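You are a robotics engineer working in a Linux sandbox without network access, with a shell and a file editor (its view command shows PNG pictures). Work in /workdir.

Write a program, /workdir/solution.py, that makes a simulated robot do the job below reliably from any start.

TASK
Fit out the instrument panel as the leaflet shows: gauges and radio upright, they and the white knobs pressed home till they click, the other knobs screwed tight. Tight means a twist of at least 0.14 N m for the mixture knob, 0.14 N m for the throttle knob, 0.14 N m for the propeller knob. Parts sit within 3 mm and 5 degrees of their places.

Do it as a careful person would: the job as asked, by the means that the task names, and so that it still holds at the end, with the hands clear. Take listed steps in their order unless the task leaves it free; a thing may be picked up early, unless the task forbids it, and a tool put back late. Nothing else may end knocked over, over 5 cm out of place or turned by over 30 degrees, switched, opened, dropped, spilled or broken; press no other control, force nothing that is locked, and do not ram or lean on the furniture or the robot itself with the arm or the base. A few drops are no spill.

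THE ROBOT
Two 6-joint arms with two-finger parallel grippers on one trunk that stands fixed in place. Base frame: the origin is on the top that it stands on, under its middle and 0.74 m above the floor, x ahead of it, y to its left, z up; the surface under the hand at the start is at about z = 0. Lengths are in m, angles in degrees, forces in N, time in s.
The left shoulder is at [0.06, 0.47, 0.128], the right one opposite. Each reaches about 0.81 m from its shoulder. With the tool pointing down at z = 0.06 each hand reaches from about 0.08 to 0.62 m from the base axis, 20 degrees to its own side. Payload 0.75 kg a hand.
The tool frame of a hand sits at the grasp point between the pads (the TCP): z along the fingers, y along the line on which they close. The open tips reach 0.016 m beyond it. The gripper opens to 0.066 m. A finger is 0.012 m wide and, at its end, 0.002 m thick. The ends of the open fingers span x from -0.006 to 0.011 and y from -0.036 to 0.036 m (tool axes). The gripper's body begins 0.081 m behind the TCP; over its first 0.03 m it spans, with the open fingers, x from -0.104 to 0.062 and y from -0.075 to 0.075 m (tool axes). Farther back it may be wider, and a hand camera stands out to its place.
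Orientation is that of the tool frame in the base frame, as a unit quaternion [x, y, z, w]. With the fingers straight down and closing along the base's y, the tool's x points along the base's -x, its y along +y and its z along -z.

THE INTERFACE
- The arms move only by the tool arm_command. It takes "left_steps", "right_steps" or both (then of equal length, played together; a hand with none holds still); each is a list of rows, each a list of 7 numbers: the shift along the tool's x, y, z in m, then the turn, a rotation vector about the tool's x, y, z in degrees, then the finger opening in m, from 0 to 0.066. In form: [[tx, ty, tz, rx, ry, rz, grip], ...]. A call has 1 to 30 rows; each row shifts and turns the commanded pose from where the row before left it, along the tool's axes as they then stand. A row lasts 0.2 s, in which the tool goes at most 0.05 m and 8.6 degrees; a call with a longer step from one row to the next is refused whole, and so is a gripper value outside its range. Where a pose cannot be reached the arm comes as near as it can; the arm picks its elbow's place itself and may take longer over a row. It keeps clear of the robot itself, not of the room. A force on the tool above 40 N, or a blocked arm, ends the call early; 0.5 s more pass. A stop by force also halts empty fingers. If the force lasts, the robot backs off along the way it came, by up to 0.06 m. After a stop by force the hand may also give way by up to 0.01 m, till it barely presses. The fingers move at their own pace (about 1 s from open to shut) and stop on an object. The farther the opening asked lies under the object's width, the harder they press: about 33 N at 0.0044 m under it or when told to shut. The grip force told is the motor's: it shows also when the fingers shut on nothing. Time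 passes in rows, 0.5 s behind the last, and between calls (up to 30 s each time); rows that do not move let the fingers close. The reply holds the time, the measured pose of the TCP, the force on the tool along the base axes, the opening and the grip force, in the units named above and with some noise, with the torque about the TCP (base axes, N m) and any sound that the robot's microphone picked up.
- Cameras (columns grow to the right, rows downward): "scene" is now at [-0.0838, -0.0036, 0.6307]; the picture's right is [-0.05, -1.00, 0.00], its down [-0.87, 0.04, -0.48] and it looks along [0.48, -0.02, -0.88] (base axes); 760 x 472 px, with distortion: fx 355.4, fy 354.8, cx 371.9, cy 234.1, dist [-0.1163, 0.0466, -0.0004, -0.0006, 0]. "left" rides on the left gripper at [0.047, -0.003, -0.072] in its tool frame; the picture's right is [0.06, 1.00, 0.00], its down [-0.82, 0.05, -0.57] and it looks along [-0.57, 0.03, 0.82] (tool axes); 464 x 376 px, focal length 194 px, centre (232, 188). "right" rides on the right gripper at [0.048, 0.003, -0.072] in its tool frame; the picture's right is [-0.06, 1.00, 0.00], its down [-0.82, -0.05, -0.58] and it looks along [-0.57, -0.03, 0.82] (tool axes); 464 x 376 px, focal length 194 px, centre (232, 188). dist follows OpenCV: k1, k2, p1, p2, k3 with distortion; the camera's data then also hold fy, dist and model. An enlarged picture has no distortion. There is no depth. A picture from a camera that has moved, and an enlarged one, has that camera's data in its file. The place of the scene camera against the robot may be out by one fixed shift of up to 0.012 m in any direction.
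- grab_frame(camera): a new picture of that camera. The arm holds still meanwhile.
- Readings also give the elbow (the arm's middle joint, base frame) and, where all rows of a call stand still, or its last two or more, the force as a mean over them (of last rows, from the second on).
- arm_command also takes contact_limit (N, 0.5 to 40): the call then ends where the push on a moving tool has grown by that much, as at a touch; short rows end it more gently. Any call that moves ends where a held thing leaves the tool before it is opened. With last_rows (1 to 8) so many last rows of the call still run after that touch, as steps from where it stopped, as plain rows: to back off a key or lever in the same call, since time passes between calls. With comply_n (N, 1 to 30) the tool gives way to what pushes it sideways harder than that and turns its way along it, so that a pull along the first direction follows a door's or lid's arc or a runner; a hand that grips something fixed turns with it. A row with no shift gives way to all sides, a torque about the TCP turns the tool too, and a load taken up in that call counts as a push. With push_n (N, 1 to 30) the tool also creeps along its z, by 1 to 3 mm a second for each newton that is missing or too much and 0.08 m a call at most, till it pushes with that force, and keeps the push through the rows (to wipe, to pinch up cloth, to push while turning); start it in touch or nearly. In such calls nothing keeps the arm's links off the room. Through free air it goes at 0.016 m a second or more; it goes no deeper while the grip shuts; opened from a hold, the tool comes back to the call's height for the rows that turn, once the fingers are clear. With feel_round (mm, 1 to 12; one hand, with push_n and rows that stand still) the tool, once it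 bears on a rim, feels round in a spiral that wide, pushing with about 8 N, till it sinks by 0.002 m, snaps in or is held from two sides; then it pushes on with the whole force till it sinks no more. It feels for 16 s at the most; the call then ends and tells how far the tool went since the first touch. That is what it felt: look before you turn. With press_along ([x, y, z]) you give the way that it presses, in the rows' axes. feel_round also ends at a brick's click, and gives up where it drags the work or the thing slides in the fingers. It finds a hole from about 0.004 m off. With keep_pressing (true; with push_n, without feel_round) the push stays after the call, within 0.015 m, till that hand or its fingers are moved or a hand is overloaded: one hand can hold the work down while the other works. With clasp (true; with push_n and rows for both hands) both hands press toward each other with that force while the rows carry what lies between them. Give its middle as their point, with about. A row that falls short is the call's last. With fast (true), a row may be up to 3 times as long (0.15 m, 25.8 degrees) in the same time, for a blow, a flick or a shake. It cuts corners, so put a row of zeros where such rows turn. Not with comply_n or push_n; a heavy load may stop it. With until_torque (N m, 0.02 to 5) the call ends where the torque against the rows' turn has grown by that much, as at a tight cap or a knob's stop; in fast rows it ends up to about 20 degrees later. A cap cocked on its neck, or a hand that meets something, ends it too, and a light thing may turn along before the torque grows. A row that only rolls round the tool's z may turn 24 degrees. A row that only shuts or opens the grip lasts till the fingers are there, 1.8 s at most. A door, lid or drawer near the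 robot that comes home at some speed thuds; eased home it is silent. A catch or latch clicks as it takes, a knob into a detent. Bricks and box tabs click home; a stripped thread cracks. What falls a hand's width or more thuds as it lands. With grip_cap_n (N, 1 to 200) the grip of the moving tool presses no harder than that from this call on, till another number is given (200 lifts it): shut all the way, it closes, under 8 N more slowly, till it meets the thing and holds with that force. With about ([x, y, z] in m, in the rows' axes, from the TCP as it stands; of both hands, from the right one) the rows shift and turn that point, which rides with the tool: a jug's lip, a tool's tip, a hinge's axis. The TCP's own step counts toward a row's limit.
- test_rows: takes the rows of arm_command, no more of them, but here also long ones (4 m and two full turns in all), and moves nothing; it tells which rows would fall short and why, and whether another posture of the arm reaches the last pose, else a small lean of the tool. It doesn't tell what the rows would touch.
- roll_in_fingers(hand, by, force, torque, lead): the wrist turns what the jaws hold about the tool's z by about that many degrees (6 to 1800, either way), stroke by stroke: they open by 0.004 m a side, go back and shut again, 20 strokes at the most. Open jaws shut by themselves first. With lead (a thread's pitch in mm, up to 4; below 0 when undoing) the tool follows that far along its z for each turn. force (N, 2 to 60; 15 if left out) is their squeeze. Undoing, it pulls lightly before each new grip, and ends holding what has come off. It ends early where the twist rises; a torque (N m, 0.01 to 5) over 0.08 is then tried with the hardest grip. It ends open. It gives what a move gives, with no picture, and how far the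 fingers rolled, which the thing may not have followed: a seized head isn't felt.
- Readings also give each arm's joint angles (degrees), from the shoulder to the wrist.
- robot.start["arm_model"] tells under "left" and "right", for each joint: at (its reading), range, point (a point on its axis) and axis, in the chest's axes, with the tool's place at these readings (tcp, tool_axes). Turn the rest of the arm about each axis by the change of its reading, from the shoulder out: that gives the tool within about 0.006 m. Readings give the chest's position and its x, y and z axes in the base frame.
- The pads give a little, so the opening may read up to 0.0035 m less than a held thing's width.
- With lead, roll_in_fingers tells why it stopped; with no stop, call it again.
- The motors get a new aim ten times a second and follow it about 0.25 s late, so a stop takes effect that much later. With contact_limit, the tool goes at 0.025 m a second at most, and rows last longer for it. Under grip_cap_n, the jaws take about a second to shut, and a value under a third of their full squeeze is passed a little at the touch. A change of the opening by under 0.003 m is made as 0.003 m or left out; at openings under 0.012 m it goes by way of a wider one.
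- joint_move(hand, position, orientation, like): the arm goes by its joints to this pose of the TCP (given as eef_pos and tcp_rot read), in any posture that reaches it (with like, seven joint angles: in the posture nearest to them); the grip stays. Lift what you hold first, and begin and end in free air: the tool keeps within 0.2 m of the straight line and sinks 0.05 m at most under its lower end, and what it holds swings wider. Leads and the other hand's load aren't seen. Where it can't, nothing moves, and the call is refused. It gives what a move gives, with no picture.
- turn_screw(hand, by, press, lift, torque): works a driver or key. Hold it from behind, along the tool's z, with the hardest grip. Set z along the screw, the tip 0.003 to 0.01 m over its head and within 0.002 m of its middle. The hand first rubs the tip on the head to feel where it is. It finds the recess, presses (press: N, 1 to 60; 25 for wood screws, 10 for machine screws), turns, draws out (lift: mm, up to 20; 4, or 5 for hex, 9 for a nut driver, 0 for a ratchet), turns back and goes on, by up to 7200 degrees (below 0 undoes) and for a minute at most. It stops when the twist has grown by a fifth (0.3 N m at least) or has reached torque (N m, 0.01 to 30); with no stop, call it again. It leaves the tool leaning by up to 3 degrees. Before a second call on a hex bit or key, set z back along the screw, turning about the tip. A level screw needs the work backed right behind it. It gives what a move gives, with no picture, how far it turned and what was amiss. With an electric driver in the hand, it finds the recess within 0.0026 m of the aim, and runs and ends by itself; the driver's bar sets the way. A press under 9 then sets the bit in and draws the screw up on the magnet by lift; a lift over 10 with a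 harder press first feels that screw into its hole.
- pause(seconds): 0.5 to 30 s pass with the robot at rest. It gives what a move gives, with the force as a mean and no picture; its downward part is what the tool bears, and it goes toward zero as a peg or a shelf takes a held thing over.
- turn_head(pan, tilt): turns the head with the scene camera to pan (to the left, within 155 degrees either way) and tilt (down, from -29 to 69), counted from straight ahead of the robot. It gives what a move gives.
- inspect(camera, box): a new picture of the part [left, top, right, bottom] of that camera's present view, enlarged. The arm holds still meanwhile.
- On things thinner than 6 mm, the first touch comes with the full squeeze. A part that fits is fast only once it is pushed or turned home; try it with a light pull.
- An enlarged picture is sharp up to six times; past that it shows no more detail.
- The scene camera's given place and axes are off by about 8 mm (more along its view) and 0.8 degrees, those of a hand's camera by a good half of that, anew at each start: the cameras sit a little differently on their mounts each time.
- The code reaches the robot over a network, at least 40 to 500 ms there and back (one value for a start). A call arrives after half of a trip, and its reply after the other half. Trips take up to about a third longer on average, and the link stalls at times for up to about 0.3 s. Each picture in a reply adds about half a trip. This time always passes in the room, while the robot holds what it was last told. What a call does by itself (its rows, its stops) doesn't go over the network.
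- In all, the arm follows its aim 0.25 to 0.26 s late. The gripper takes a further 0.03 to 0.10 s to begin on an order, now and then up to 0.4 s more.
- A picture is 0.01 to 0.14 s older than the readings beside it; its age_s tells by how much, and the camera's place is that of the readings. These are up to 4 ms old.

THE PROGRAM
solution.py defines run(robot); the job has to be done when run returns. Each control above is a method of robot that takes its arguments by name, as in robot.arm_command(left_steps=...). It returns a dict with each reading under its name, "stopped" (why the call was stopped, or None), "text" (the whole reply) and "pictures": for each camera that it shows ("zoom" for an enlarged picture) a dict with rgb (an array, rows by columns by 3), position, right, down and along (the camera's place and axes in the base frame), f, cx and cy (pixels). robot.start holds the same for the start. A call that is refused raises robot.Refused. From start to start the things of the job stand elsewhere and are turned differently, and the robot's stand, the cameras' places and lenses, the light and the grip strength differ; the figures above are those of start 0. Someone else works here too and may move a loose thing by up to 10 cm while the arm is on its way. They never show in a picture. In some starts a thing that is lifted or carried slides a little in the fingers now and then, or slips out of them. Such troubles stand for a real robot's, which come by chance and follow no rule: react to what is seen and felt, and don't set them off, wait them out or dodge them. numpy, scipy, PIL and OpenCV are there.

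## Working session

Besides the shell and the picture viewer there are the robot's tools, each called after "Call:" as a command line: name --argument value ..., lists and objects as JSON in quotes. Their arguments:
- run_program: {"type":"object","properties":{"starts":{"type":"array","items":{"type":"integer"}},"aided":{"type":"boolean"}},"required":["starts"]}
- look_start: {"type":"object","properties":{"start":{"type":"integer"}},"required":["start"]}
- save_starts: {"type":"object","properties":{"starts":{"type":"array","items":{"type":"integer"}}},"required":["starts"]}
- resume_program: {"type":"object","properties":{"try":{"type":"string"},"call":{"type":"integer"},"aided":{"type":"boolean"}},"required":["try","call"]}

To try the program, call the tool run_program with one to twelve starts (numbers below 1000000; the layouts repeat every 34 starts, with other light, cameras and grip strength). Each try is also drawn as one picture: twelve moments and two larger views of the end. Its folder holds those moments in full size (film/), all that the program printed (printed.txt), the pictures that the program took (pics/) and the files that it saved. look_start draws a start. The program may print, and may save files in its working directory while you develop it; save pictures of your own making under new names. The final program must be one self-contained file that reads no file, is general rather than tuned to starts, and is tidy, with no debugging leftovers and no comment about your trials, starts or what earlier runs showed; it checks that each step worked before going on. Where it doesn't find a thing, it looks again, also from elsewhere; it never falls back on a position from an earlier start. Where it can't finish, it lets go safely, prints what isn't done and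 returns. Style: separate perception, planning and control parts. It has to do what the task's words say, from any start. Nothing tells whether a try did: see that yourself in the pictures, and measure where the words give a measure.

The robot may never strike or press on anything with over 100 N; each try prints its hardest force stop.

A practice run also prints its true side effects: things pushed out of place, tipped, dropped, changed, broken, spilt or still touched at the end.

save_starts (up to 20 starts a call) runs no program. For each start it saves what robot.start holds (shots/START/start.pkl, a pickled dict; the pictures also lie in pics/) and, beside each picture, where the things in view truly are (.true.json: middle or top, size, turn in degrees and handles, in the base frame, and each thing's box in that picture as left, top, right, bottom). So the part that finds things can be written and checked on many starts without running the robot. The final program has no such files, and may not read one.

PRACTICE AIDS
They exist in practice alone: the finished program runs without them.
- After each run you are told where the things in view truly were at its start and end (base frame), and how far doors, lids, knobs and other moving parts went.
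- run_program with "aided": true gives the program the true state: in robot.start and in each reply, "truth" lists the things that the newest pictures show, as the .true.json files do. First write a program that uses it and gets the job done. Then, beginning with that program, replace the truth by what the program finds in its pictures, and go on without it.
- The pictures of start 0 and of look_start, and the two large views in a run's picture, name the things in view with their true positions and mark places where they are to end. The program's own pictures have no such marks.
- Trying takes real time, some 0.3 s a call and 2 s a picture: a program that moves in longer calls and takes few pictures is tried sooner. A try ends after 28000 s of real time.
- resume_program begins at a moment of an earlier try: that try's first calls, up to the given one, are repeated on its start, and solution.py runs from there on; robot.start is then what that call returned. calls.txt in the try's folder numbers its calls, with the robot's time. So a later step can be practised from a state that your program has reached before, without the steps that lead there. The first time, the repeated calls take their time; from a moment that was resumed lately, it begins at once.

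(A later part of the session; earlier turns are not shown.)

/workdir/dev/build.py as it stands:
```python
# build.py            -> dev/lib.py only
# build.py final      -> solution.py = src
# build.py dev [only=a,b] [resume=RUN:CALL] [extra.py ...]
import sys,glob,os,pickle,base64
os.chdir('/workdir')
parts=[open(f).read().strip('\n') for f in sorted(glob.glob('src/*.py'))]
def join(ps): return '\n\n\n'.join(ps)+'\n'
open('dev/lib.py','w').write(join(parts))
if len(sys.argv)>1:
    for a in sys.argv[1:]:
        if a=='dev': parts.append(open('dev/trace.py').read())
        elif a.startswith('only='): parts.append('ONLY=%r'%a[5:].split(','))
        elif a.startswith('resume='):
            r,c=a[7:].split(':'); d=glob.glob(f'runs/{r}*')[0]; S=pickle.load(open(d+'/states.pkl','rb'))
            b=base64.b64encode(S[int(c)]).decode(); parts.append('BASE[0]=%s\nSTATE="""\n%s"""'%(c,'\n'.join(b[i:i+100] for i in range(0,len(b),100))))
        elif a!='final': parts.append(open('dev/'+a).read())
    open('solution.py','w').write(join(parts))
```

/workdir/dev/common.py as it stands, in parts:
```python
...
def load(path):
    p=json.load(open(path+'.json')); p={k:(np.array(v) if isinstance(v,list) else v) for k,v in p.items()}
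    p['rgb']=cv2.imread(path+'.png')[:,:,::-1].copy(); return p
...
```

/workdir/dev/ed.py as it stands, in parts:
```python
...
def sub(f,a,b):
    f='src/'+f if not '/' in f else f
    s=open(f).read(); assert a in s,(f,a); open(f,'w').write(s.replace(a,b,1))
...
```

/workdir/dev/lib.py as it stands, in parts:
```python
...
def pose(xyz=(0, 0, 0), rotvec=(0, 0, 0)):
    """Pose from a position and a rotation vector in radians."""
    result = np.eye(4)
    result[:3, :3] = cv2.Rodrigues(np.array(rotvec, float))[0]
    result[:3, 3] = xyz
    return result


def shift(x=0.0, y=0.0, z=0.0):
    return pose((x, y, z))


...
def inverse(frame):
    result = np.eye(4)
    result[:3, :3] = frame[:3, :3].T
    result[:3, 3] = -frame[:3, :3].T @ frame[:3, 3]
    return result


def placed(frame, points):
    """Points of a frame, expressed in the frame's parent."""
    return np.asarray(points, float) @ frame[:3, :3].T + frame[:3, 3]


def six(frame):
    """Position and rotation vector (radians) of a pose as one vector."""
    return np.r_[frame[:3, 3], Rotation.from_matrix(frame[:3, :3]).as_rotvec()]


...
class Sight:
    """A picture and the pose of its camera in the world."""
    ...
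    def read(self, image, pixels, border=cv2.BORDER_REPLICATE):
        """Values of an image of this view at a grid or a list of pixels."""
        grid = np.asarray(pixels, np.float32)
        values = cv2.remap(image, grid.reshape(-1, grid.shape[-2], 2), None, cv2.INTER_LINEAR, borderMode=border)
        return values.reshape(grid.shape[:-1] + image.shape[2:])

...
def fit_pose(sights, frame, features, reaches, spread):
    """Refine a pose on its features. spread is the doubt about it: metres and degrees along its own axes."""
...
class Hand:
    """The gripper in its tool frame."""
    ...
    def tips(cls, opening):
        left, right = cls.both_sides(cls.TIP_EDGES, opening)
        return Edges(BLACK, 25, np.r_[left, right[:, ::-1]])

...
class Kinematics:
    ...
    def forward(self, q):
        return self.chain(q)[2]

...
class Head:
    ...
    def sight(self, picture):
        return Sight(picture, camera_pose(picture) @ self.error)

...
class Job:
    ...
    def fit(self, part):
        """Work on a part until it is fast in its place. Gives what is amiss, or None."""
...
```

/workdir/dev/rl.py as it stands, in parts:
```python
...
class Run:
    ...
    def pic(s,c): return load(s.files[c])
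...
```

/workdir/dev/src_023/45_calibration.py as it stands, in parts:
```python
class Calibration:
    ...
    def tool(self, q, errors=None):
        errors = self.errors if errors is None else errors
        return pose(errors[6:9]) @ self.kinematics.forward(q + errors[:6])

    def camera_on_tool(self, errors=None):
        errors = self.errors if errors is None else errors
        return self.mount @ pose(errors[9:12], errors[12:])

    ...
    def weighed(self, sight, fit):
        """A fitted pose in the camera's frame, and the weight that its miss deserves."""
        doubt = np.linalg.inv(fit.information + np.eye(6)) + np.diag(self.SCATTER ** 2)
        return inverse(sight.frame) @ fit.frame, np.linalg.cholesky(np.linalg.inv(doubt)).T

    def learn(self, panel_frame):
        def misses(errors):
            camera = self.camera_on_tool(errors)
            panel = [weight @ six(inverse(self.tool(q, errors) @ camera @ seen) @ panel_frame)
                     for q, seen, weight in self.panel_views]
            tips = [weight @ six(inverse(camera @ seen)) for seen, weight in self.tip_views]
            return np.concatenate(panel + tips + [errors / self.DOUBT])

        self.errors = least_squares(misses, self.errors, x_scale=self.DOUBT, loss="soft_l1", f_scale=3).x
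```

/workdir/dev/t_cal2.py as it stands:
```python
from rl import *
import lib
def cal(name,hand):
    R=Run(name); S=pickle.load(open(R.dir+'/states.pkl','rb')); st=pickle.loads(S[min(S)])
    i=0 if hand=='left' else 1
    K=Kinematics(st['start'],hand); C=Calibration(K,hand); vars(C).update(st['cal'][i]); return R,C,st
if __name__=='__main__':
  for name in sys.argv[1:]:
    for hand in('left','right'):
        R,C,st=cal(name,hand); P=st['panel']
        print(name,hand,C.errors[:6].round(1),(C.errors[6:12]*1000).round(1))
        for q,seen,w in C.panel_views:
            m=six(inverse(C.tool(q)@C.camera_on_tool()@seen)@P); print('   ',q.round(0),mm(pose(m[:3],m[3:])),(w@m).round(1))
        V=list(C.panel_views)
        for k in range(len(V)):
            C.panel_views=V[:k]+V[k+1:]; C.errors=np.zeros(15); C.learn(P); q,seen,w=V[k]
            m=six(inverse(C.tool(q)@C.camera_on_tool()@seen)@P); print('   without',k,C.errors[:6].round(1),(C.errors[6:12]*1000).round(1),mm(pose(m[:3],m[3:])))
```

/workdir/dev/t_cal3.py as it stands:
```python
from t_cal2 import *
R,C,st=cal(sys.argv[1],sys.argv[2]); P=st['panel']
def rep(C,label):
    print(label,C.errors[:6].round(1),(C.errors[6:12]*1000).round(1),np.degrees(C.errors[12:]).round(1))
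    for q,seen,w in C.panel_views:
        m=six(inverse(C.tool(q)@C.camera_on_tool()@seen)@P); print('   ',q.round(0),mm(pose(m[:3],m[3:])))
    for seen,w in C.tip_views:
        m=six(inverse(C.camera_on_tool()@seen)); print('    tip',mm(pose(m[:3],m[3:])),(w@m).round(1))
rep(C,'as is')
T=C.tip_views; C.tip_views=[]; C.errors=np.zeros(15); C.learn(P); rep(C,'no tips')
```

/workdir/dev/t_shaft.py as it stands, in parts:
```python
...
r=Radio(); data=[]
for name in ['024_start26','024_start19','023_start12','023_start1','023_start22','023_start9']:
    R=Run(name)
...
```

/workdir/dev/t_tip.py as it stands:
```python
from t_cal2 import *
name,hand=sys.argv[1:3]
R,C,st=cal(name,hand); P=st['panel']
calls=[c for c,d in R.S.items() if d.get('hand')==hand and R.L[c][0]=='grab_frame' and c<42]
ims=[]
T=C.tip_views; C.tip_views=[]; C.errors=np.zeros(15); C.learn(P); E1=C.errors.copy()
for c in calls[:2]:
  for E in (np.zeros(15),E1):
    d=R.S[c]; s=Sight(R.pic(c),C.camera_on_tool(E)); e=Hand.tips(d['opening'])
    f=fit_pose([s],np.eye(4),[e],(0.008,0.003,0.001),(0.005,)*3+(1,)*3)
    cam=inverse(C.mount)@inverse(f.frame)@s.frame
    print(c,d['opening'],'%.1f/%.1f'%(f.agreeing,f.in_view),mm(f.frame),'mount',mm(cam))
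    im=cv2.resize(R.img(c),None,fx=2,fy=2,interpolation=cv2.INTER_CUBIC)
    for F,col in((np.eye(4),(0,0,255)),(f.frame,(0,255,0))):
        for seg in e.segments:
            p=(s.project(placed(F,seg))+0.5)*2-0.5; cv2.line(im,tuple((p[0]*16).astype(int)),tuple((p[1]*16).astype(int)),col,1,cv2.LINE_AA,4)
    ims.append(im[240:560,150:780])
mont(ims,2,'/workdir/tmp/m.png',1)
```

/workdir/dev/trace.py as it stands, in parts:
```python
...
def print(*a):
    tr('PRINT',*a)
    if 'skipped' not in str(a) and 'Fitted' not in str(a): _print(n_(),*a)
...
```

```bash
cd /workdir/dev; cat > t_slip.py <<'E'
import pickle,glob,sys,numpy as np
for d in sorted(sum((glob.glob(f'/workdir/runs/{a}*') for a in sys.argv[1:]),[])):
    try: L=pickle.load(open(d+'/log.pkl','rb')); tr=open(d+'/trace.txt').read().split('\n')
    except: continue
    for c,(n,k,r) in enumerate(L):
        s=str(r.get('stopped'))
        if 'left the' in s or 'lost' in s or 'no longer' in s or 'slip' in s or 'leaves' in s or 'thud' in str(r.get('heard')):
            h='left' if 'left_steps' in k else 'right'
            leg=[l for l in tr if 'LEG' in l and int(l.split()[0])<=c][-1].split()[2]
            prev=[L[j][2] for j in range(c) if L[j][2].get(h+'_eef_pos')][-1]
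            T=[(t['centre'],t.get('tilt')) for j in range(c+1,min(c+25,len(L))) for t in (L[j][2].get('truth') or []) if t['name'].startswith(leg if leg not in('volume','tuning') else 'radio k')][:1]
            print(d.split('/')[-1],c,leg,'from z %.3f'%prev[h+'_eef_pos'][2],'at',r.get(h+'_eef_pos'),r.get('heard'),s[8:60],T)
E
python3 t_slip.py 01 02 | cut -c1-220
```

```text
015_start4 925 throttle from z 0.105 at [0.3631, -0.0757, 0.1092] None in row 5 (right hand): the held thing left the tool; [([0.364, -0.072, 0.084], 0)]
021_start3 228 heading from z 0.107 at [0.1407, 0.1816, 0.1137] None in row 1 (left hand): the held thing left the tool;  [([0.152, 0.19, 0.021], 0)]
023_start26 49 airspeed from z 0.100 at [0.1547, 0.1945, 0.103] None in row 1 (left hand): the held thing left the tool;  [([0.146, 0.19, 0.017], 0)]
023_start3 432 radio from z 0.103 at [0.3586, -0.4678, 0.1785] thud in row 15 (right hand): the held thing left the tool [([0.306, -0.498, 0.023], 0)]
023_start3 771 throttle from z 0.105 at [0.3607, -0.2897, 0.1044] None in row 7 (right hand): the held thing left the tool; [([0.364, -0.272, 0.084], 0)]
023_start5 46 airspeed from z 0.043 at [0.4594, 0.0198, 0.1027] None in row 4 (left hand): the held thing left the tool;  [([0.452, 0.022, 0.017], 0)]
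023_start5 92 airspeed from z 0.043 at [0.4871, 0.0002, 0.1054] None in row 4 (left hand): the held thing left the tool;  [([0.488, 0.022, 0.017], 0)]
023_start5 624 throttle from z 0.112 at [0.3633, -0.0754, 0.1158] None in row 14 (right hand): the held thing left the tool [([0.364, -0.072, 0.086], 0)]
023_start9 108 altitude from z 0.109 at [0.4725, -0.0457, 0.1119] None in row 1 (right hand): the held thing left the tool; [([0.475, -0.052, 0.02], 0)]
024_start26 172 radio from z 0.088 at [0.3757, -0.4805, 0.0921] None in row 1 (right hand): the held thing left the tool; [([0.335, -0.477, 0.023], 0)]
024_start26 202 radio from z 0.107 at [0.3698, -0.3927, 0.1854] thud in row 9 (right hand): the held thing left the tool; [([0.387, -0.411, 0.016], 80)]
024_start26 337 radio from z 0.101 at [0.2168, -0.0066, 0.1216] None in row 27 (left hand): the held thing left the tool; [([0.196, -0.007, 0.069], 64)]
026_start13 174 heading from z 0.113 at [0.3441, 0.3689, 0.1497] thud in row 13 (left hand): the held thing left the tool; [([0.333, 0.388, 0.021], 0)]
026_start15 82 horizon from z 0.113 at [0.3421, 0.089, 0.1326] None in row 10 (left hand): the held thing left the tool; [([0.308, 0.116, 0.075], 0)]
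```

```bash
cd /workdir/dev; cp -r ../src src_026; cat ed.py; python3 - <<'E'
from ed import *
sub('45_calibration.py','''    def learn(self, panel_frame):''','''    def see_tips(self, sight, opening):
        """Measure the fingertips in a picture, starting from where the views of the panel put the camera."""
        sight.frame, sight.clear[:] = self.camera_on_tool(), 1
        fits = [fit_pose([sight], shift(z=z), [Hand.tips(opening)], (0.004, 0.002, 0.001), (0.003,) * 3 + (1,) * 3)
                for z in (0, 0.003, -0.003)]
        self.tip_views.append(self.weighed(sight, max(fits, key=lambda fit: fit.agreeing)))

    def learn(self, panel_frame):''')
E
python3 build.py; cat > t_cal4.py <<'E'
from t_cal2 import *
for d in sorted(sum((glob.glob(f'/workdir/runs/{a}*') for a in sys.argv[1:]),[])):
  name=d.split('/')[-1]
  for hand in('left','right'):
    try: R,C,st=cal(name,hand)
    except Exception as e: continue
    P=st['panel']; calls=[c for c,x in R.S.items() if x.get('hand')==hand and R.L[c][0]=='grab_frame' and c<39 and x['opening']>0.064][:6]
    if len(calls)<3: continue
    def res(): return max(np.linalg.norm(six(inverse(C.tool(q)@C.camera_on_tool()@s)@P)[:3]) for q,s,w in C.panel_views)*1000
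    def tres(): return max(np.linalg.norm(six(inverse(C.camera_on_tool()@s))[:3]) for s,w in C.tip_views)*1000
    o='%s %s old %.1f/%.1f %s'%(name,hand[0],res(),tres(),(C.errors[8:12]*1000).round(1))
    C.tip_views=[]; C.errors=np.zeros(15); C.learn(P); o+=' | panel %.1f %s'%(res(),(C.errors[8:12]*1000).round(1))
    for c in calls: C.see_tips(Sight(R.pic(c),np.eye(4)),R.S[c]['opening'])
    C.learn(P); print(o,'| new %.1f/%.1f %s'%(res(),tres(),(C.errors[8:12]*1000).round(1)))
E
python3 t_cal4.py 023 025 026 | sed 's/  */ /g;s/_start/_/'
```

```text
import os
os.chdir('/workdir')
def sub(f,a,b):
    f='src/'+f if not '/' in f else f
    s=open(f).read(); assert a in s,(f,a); open(f,'w').write(s.replace(a,b,1))
def cut(f,a,b,new):
    f='src/'+f if not '/' in f else f
    s=open(f).read(); i=s.index(a); j=s.index(b,i) if b else len(s); open(f,'w').write(s[:i]+new+s[j:])
023_1 l old 0.5/0.2 [-0.8 -6.2 0.2 -0.2] | panel 0.5 [-0.2 -6.2 -0.1 -0.2] | new 0.5/0.3 [-0.7 -6.2 0.2 -0.2]
023_1 r old 0.3/0.1 [-1. -0.5 0.8 -4.5] | panel 0.4 [-0.2 -0.6 0.5 -4. ] | new 0.4/0.1 [-1. -0.5 0.8 -4.5]
023_12 l old 0.4/3.5 [-1.2 0.2 -1.3 8.9] | panel 0.4 [-1.3 -0. -1.3 8.9] | new 0.4/0.1 [-1.1 0.2 -1.4 9. ]
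023_12 r old 0.5/0.1 [ 1. -4.3 1.1 -7.5] | panel 0.5 [ 1.3 -4.3 1.1 -7.4] | new 0.5/0.1 [ 1. -4.3 1.1 -7.5]
023_19 l old 0.4/0.2 [ 0.5 -1.8 -0.4 -3.3] | panel 0.4 [ 0.1 -1.5 -0.2 -3.3] | new 0.4/0.2 [ 0.5 -1.8 -0.4 -3.3]
023_19 r old 0.6/0.2 [-1.2 -1.1 0.5 3.1] | panel 0.6 [-1.1 -1.3 0.6 3.2] | new 0.6/0.2 [-1.1 -1.1 0.5 3.1]
023_22 l old 0.5/0.1 [-1.6 -2.4 1.8 7.4] | panel 0.5 [-1.6 -2.3 1.9 7.5] | new 0.5/0.1 [-1.6 -2.4 1.8 7.4]
023_22 r old 0.9/8.4 [-4.7 3.6 1.9 7.3] | panel 0.7 [-1.3 4.1 1.8 8.5] | new 0.7/0.2 [1.9 4.6 1.1 9.6]
023_26 l old 0.2/0.2 [-0.2 2.4 -1.8 -0.3] | panel 0.2 [-0.2 2.2 -1.8 -0.3] | new 0.2/0.1 [-0.1 2.3 -1.8 -0.2]
023_26 r old 0.3/0.2 [ 0.1 -2. -0.8 -0.1] | panel 0.3 [ 0.5 -2.1 -0.8 0.1] | new 0.3/0.2 [ 0.2 -2. -0.8 -0.1]
023_3 l old 0.3/0.2 [-1.2 -1.4 -0.3 -6.8] | panel 0.3 [-0.3 -1.5 -0.4 -6.5] | new 0.3/0.2 [-1.1 -1.4 -0.3 -6.8]
023_3 r old 0.7/0.2 [-1.5 3.2 0.7 2.6] | panel 0.7 [-3.5 2.9 1.6 1.5] | new 0.7/0.2 [-1.5 3.2 0.7 2.6]
023_5 l old 0.4/0.2 [-1.3 -5.9 0. -3. ] | panel 0.4 [-0.8 -6.1 -0.1 -2.7] | new 0.4/0.2 [-1.3 -5.9 0. -3. ]
023_5 r old 1.3/0.2 [-0.9 -5.6 1. 4.2] | panel 1.3 [-5. -5.4 1.8 2.9] | new 1.3/0.2 [-0.9 -5.6 1. 4.2]
023_9 l old 0.2/0.2 [-0.9 2.3 1.9 1.4] | panel 0.2 [-0.7 2.2 1.8 1.5] | new 0.2/0.2 [-1. 2.3 1.9 1.4]
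023_9 r old 0.7/0.1 [-1.2 -4.1 1.7 1.2] | panel 0.7 [-2. -4. 1.9 0.9] | new 0.7/0.1 [-1.2 -4.1 1.7 1.2]
025_10 l old 0.3/0.2 [-1.5 0.2 -0.8 0.7] | panel 0.3 [-1.9 0.4 -0.6 0.6] | new 0.3/0.2 [-1.5 0.3 -0.8 0.7]
025_10 r old 0.5/0.2 [-2.1 3.3 -1.5 -1.9] | panel 0.4 [-2.7 3.2 -1.2 -2.1] | new 0.5/0.2 [-2.1 3.3 -1.5 -1.9]
025_12 l old 0.3/3.5 [-1.4 0.2 -1.3 8.9] | panel 0.3 [-1.5 -0. -1.3 8.9] | new 0.3/0.1 [-1.3 0.2 -1.3 9. ]
025_12 r old 0.5/0.1 [ 0.1 -4.4 1.1 -7.5] | panel 0.5 [ 1.3 -4.3 0.9 -7.1] | new 0.5/0.1 [ 0.1 -4.4 1.1 -7.5]
025_19 l old 0.4/0.2 [ 0.8 -1.8 -0.4 -3.3] | panel 0.4 [ 0.4 -1.4 -0.2 -3.4] | new 0.4/0.2 [ 0.8 -1.8 -0.4 -3.3]
025_19 r old 0.6/0.2 [-1.2 -1.2 0.4 3.1] | panel 0.6 [-2. -1.3 0.9 2.6] | new 0.6/0.2 [-1.2 -1.2 0.4 3.1]
025_26 l old 0.3/0.2 [-1.1 2.3 -1.8 -0.3] | panel 0.3 [-1.7 2.2 -1.7 -0.5] | new 0.3/0.3 [-1.1 2.3 -1.8 -0.3]
025_26 r old 0.6/0.1 [-0.8 -2. -0.9 -0.2] | panel 0.6 [-1.7 -2. -0.7 -0.6] | new 0.6/0.2 [-0.8 -2. -0.9 -0.2]
025_7 l old 0.3/0.1 [-0.2 3.4 2.5 3.1] | panel 0.3 [0.9 3.2 2.3 3.5] | new 0.3/0.1 [-0.2 3.4 2.5 3.1]
025_7 r old 0.3/4.3 [-0.6 -2.3 0.2 -8.7] | panel 0.2 [ 0.3 -2.1 0. -8.3] | new 0.3/0.1 [-0.5 -2.4 0.2 -8.7]
025_8 l old 0.6/0.1 [-0.9 -1.9 2.5 1.8] | panel 0.5 [-0.8 -1.9 2.4 1.8] | new 0.6/0.2 [-0.9 -1.9 2.5 1.8]
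025_8 r old 2.3/7.8 [ 2.7 -0.8 2. -11.9] | panel 1.7 [ 1.2 -1.3 0.9 -13.7] | new 2.3/1.3 [ 2.9 -0.9 2. -11.8]
026_11 l old 0.6/0.3 [-0.3 -2.2 -5.5 -2.6] | panel 0.6 [-1. -2.4 -5.2 -2.8] | new 0.6/0.2 [-0.3 -2.2 -5.5 -2.5]
026_11 r old 3.0/3.3 [19.7 -1.8 -4.3 -2.2] | panel 0.2 [-0.7 0.9 -2. -8.6] | new 0.2/0.1 [-0.5 0.9 -2.1 -8.6]
026_13 l old 0.5/0.2 [ 0.2 0.7 -1.8 -3.6] | panel 0.5 [ 0.4 0.6 -1.8 -3.5] | new 0.5/0.2 [ 0.2 0.7 -1.8 -3.6]
026_13 r old 1.0/0.2 [-2.1 -0.7 0.7 5.7] | panel 1.0 [-1.8 -0.4 0.7 5.8] | new 1.0/0.2 [-2.1 -0.7 0.7 5.7]
026_14 l old 0.4/0.3 [-1. -1.9 1.4 -1.1] | panel 0.4 [-0.2 -1.8 1.4 -0.6] | new 0.4/0.3 [-1. -1.9 1.4 -1. ]
026_14 r old 0.9/0.2 [-0.1 -4.3 -0.3 -0.6] | panel 0.9 [ 3.3 -4.7 -1. 0.5] | new 0.9/0.3 [-0.1 -4.3 -0.3 -0.6]
026_15 l old 0.5/0.1 [-3. -2.6 0.3 5.6] | panel 0.6 [-2.3 -2.2 0.1 5.9] | new 0.5/0.2 [-3. -2.6 0.3 5.6]
026_15 r old 0.6/12.5 [-1.8 -0.1 4. 8. ] | panel 0.6 [-0.6 0.5 4.2 8.6] | new 0.6/0.1 [1.2 0.5 3.6 9.2]
026_16 l old 0.6/0.2 [ 0.2 -1.2 -2.9 -4.5] | panel 0.5 [-0.4 -1.4 -2.8 -4.7] | new 0.6/0.2 [ 0.2 -1.3 -3. -4.5]
026_16 r old 0.3/5.2 [-1.4 -3.1 1. 6.9] | panel 0.3 [-0.7 -3. 0.8 7.1] | new 0.3/0.1 [-1.2 -3. 1. 6.9]
026_17 l old 0.7/4.3 [-3.2 -0.2 -1.5 6.8] | panel 0.7 [-1.5 -0.1 -2. 7.9] | new 0.6/0.1 [-3. -0.3 -1.5 7. ]
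026_17 r old 0.3/0.1 [-0.9 -2.4 0.3 -3.7] | panel 0.2 [-0.7 -2.4 0.2 -3.7] | new 0.3/0.1 [-0.9 -2.4 0.3 -3.7]
026_26 l old 0.3/0.2 [-0.1 2.4 -1.8 -0.3] | panel 0.3 [-1.2 2.3 -1.6 -0.7] | new 0.3/0.2 [-0.1 2.4 -1.8 -0.3]
026_26 r old 0.4/0.2 [-0.7 -2. -0.9 -0.2] | panel 0.3 [ 0.6 -2. -1.2 0.4] | new 0.4/0.2 [-0.6 -2. -0.9 -0.1]
026_6 l old 1.0/0.2 [ 1.8 1.1 -4. -1.1] | panel 0.8 [-2.5 0.8 -2.9 -2.6] | new 1.0/0.2 [ 1.7 1.1 -3.9 -1.1]
026_6 r old 0.5/0.1 [ 2.7 0.3 3.2 -0.3] | panel 0.6 [ 0.3 0.2 3.9 -1. ] | new 0.5/0.1 [ 2.7 0.3 3.2 -0.3]
```

```bash
cd /workdir/dev; python3 t_cal3.py 025_start8 right | cut -c1-150;  python3 t_cal3.py 023_start5 right | cut -c1-150 | head -6; python3 t_tip.py 025_start8 right; python3 rl.py 025_start8 28-36; cp ../tmp/m.png ../tmp/m2.png; python3 - <<'E'
import pickle
L=pickle.load(open('/workdir/runs/025_start8/log.pkl','rb'))
for c in range(27,37):
    n,k,d=L[c]; print(c,n,d.get('time'),d.get('right_eef_pos'),[ (p.get('age_s'),p['f']) for p in d['pictures'].values()], len(k.get('right_steps',[])))
E
```

```text
as is [-1.1  1.5 -0.8  1.2 -0.  -1.6] [ -1.9  -6.8   2.7  -0.8   2.  -11.9] [ 0.1 -0.5  0.2]
    [61. 22. 73.  0. 85.  1.] [ 1.14 -0.62 -0.19  0.34  0.06 -0.05]
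    [  49.   28.   68.   18.   89. -104.] [-0.14  2.14  0.86 -0.1   0.01  0.01]
    [ 74.  28.  64. -21.  93. -76.] [ 0.53  0.4  -0.26  0.2  -0.12 -0.01]
    [51. 26. 68. 18. 89. 80.] [-1.56 -0.11  1.32  0.43 -0.19  0.01]
    [ 76.  28.  66. -21.  90. 106.] [-0.24 -0.89 -1.66  0.62 -0.28 -0.  ]
    tip [-3.33 -2.03  6.76  0.05 -0.26 -0.78] [-3.2 -0.   0.6  0.6 -0.5 -0.7]
    tip [-1.23 -0.1   0.6   0.03 -0.25 -0.01] [-3.5 -0.3  1.3  0.2 -0.6 -0. ]
    tip [-1.21 -0.02  0.54  0.28 -0.14  0.14] [-3.5 -0.3  1.1  0.2 -0.4  0.4]
    tip [-1.17 -0.1   0.32  0.07 -0.2   0.03] [-3.4 -0.3  0.6  0.1 -0.5  0.1]
    tip [-1.16 -0.03  0.35  0.27 -0.24  0.16] [-3.3 -0.3  0.7  0.1 -0.4  0.3]
no tips [-1.1  1.4 -0.7  1.2  0.  -1.1] [ -1.4  -6.1   1.2  -1.3   0.9 -13.7] [-0.1 -0.2 -0.2]
    [61. 22. 73.  0. 85.  1.] [ 0.27 -0.25 -0.14  0.22 -0.1  -0.04]
    [  49.   28.   68.   18.   89. -104.] [-0.71  0.63  1.41  0.11 -0.07 -0.  ]
    [ 74.  28.  64. -21.  93. -76.] [ 0.28 -0.67 -0.64  0.38 -0.2   0.01]
    [51. 26. 68. 18. 89. 80.] [-0.85  0.34  1.04  0.23 -0.04 -0.  ]
    [ 76.  28.  66. -21.  90. 106.] [ 0.77 -0.04 -1.19  0.4  -0.14  0.01]
as is [ 0.6  0.8 -0.5 -3.2 -0.9 -0.2] [-14.5   7.5  -0.9  -5.6   1.    4.2] [-0.2  0.1 -0.5]
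    [66. 41. 40.  0. 98. -0.] [ 0.15 -0.12 -0.08  0.07 -0.09  0.  ]
    [  50.   42.   42.   23.  101. -101.] [-0.4   0.35  1.2   0.12 -0.11  0.01]
    [ 73.  39.  45. -17.  98. -84.] [ 0.17 -0.28 -0.88  0.12 -0.05 -0.04]
    [ 53.  42.  41.  23. 101.  81.] [-0.16  0.21  0.97  0.22 -0.1   0.02]
    [ 75.  40.  45. -16.  98.  99.] [ 0.2  -0.16 -0.87  0.21 -0.01 -0.  ]
28 0.0659 5.7/10.8 [-2.14  3.32  3.95 -0.29  0.12  0.32] mount [-3.35  0.5  -4.36 -0.13 -0.05 -0.42]
28 0.0659 7.4/9.6 [ 2.87  0.25 -1.53  0.02  0.   -0.44] mount [ -1.03   2.34 -10.78  -0.09  -0.41   0.21]
30 0.0659 9.2/11.3 [-0.95  4.45  0.35 -0.29  0.17  0.83] mount [-4.85 -0.57 -0.66 -0.19  0.25 -0.84]
30 0.0659 9.3/9.6 [ 2.88  0.17 -1.59 -0.08  0.03 -0.53] mount [ -0.74   2.25 -10.73  -0.13  -0.54   0.23]
27 arm_command 70.7 [0.285, -0.065, 0.1602] [] 14
28 grab_frame None None [(0.02, 193.5)] 0
29 arm_command 74.6 [0.3356, -0.0728, 0.1456] [] 13
30 grab_frame None None [(0.023, 193.5)] 0
31 arm_command 77.1 [0.2662, -0.0323, 0.1642] [] 6
32 grab_frame None None [(0.028, 193.5)] 0
33 arm_command 83.8 [0.3097, -0.0591, 0.1605] [] 26
34 grab_frame None None [(0.02, 193.5)] 0
35 arm_command 86.3 [0.244, -0.0225, 0.1548] [] 6
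36 grab_frame None None [(0.032, 193.5)] 0
```

View /workdir/tmp/m2.png

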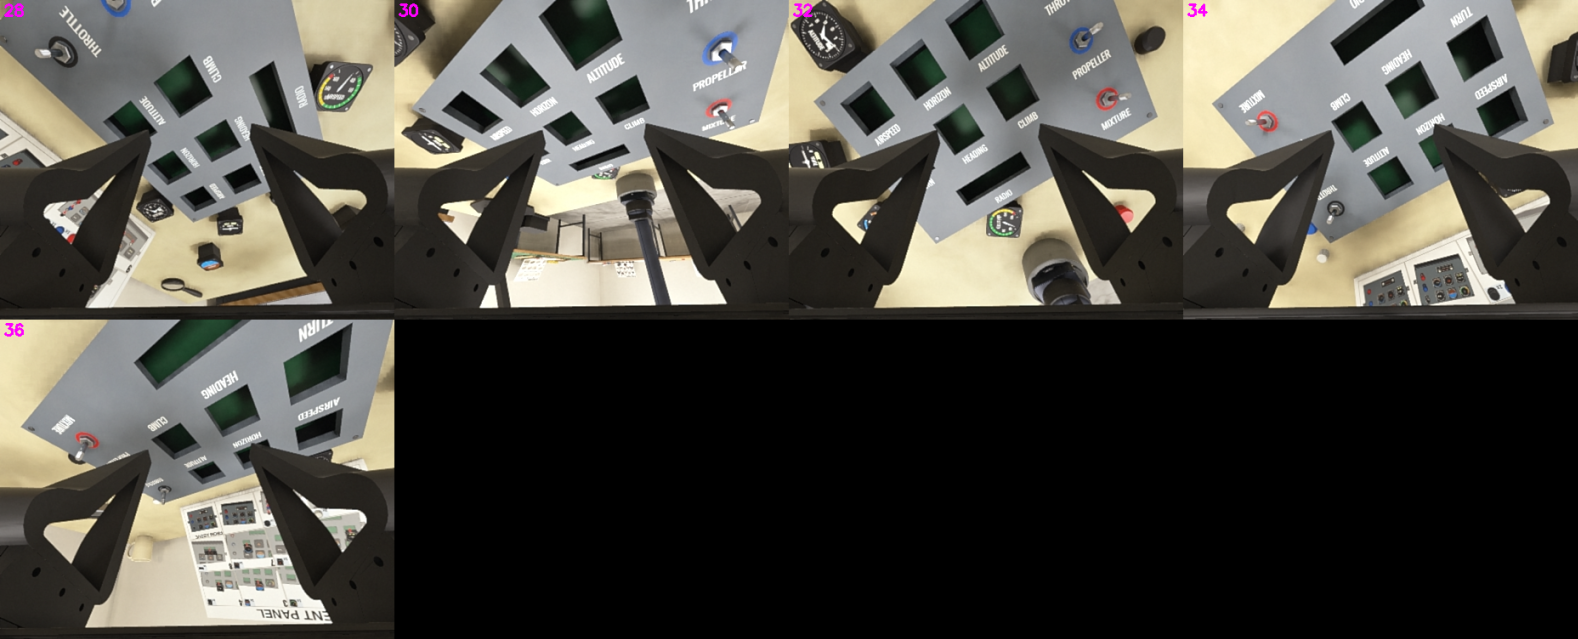

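```bash
cd /workdir/dev; cat > t_cal5.py <<'E'
from t_cal2 import *
def grav(K,q):
    f=lambda q:placed(K.forward(q),(0,0,-0.12))[2]
    return np.array([(f(q)-f(q+0.01*a))/math.radians(0.01) for a in np.eye(6)])
out=[]
for name,hand in [('025_start8','right'),('023_start5','right'),('026_start13','right'),('026_start14','right'),('026_start6','left'),('023_start22','right'),('026_start17','left'),('026_start15','left'),('026_start26','left')]:
    R,C,st=cal(name,hand); P=st['panel']; K=C.kinematics
    calls=[c for c,x in R.S.items() if x.get('hand')==hand and R.L[c][0]=='grab_frame' and c<39 and x['opening']>0.064][:6]
    C.tip_views=[]; C.errors=np.zeros(15); C.learn(P)
    for c in calls: C.see_tips(Sight(R.pic(c),np.eye(4)),R.S[c]['opening'])
    G=[grav(K,q) for q,_,_ in C.panel_views]; o=name+hand[0]
    for label,ex in (('base',np.zeros(7)),('sag4',[0,0,0,0,0,20,0]),('sag45',[0,0,0,0,0,20,20]),('tilt',[.01,.01,0,0,0,0,0]),('play4',[0,0,0,0,1,0,0]),('all',[.01,.01,0,0,1,20,20])):
        D=np.r_[C.DOUBT,np.array(ex)+1e-9]; D[11]=0.007
        def M(e,raw=False):
            cam=C.camera_on_tool(e[:15]); out=[]
            for (q,s,w),g in zip(C.panel_views,G):
                qq=q+np.array([0,0,0,e[20]*g[3]+e[19]*np.tanh(g[3]/0.01),e[21]*g[4],0])
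                m=six(inverse(pose((0,0,0),(e[15],e[16],0))@C.tool(qq,e[:15])@cam@s)@P); out.append(m if raw else w@m)
            if raw: return np.array(out)
            return np.concatenate(out+[w@six(inverse(cam@s)) for s,w in C.tip_views]+[e/D])
        r=least_squares(M,np.r_[C.errors,np.zeros(7)],x_scale=D,loss='soft_l1',f_scale=3); m=M(r.x,True)
        o+=' | %s %.0f %.1fmm %s'%(label,r.cost,np.linalg.norm(m[:,:3],axis=1).max()*1000,np.array([np.degrees(r.x[15]),np.degrees(r.x[16]),*r.x[19:]]).round(1)[np.array(ex)[[0,1,4,5,6]]>0] if label!='base' else '')
    print(o.replace('  ',' '))
E
python3 t_cal5.py
```

```text
025_start8r | base 112 2.3mm | sag4 108 2.5mm [-6.2] | sag45 106 2.4mm [-6.5 23.4] | tilt 79 1.4mm [ 0.1 -1. ] | play4 108 2.5mm [-0.2] | all 74 1.3mm [-0.5 -0.7 -0.1 -1.8 31.8]
023_start5r | base 31 1.3mm | sag4 31 1.3mm [1.] | sag45 30 1.3mm [ 1.1 15.3] | tilt 6 0.2mm [-0.2 -0.6] | play4 31 1.3mm [0.] | all 6 0.2mm [-0.1 -0.7 0.1 -3.4 5.6]
026_start13r | base 22 1.0mm | sag4 20 0.9mm [3.7] | sag45 20 0.9mm [ 3.8 -2.2] | tilt 10 0.3mm [-0.1 0.5] | play4 20 0.9mm [0.1] | all 9 0.3mm [ 0.2 0.4 -0.1 8.2 -4.1]
026_start14r | base 22 0.9mm | sag4 22 0.9mm [-0.1] | sag45 22 0.9mm [-0.1 6.3] | tilt 8 0.2mm [-0.  0.6] | play4 22 0.9mm [-0.] | all 7 0.1mm [ 0.2 0.5 0.1 -3.  4.3]
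026_start6l | base 31 1.0mm | sag4 18 0.7mm [8.3] | sag45 16 0.5mm [ 7.8 22.1] | tilt 21 0.9mm [0.8 0.3] | play4 18 0.7mm [0.2] | all 15 0.5mm [ 0. -0.1 -0.1 9.8 21.4]
023_start22r | base 14 0.7mm | sag4 14 0.7mm [0.6] | sag45 12 0.6mm [0.4 9.7] | tilt 10 0.5mm [-0.3 -0.2] | play4 14 0.7mm [0.] | all 9 0.5mm [-0.1 -0.3 -0.  3.1 6.5]
026_start17l | base 19 0.6mm | sag4 16 0.7mm [5.3] | sag45 16 0.7mm [ 5.3 -0.2] | tilt 8 0.2mm [0.2 0.6] | play4 16 0.7mm [0.1] | all 6 0.2mm [-0.2 0.2 0.1 3.  2.5]
026_start15l | base 12 0.5mm | sag4 11 0.5mm [2.9] | sag45 10 0.5mm [2.9 3.2] | tilt 11 0.5mm [0.2 0.1] | play4 11 0.5mm [0.1] | all 10 0.5mm [-0.2 -0.1 -0.  4.8 2.3]
026_start26l | base 4 0.3mm | sag4 4 0.3mm [1.2] | sag45 4 0.3mm [0.9 8.5] | tilt 3 0.3mm [0. 0.2] | play4 4 0.3mm [0.] | all 3 0.2mm [-0.  0.1 -0.  1.8 7.3]
```

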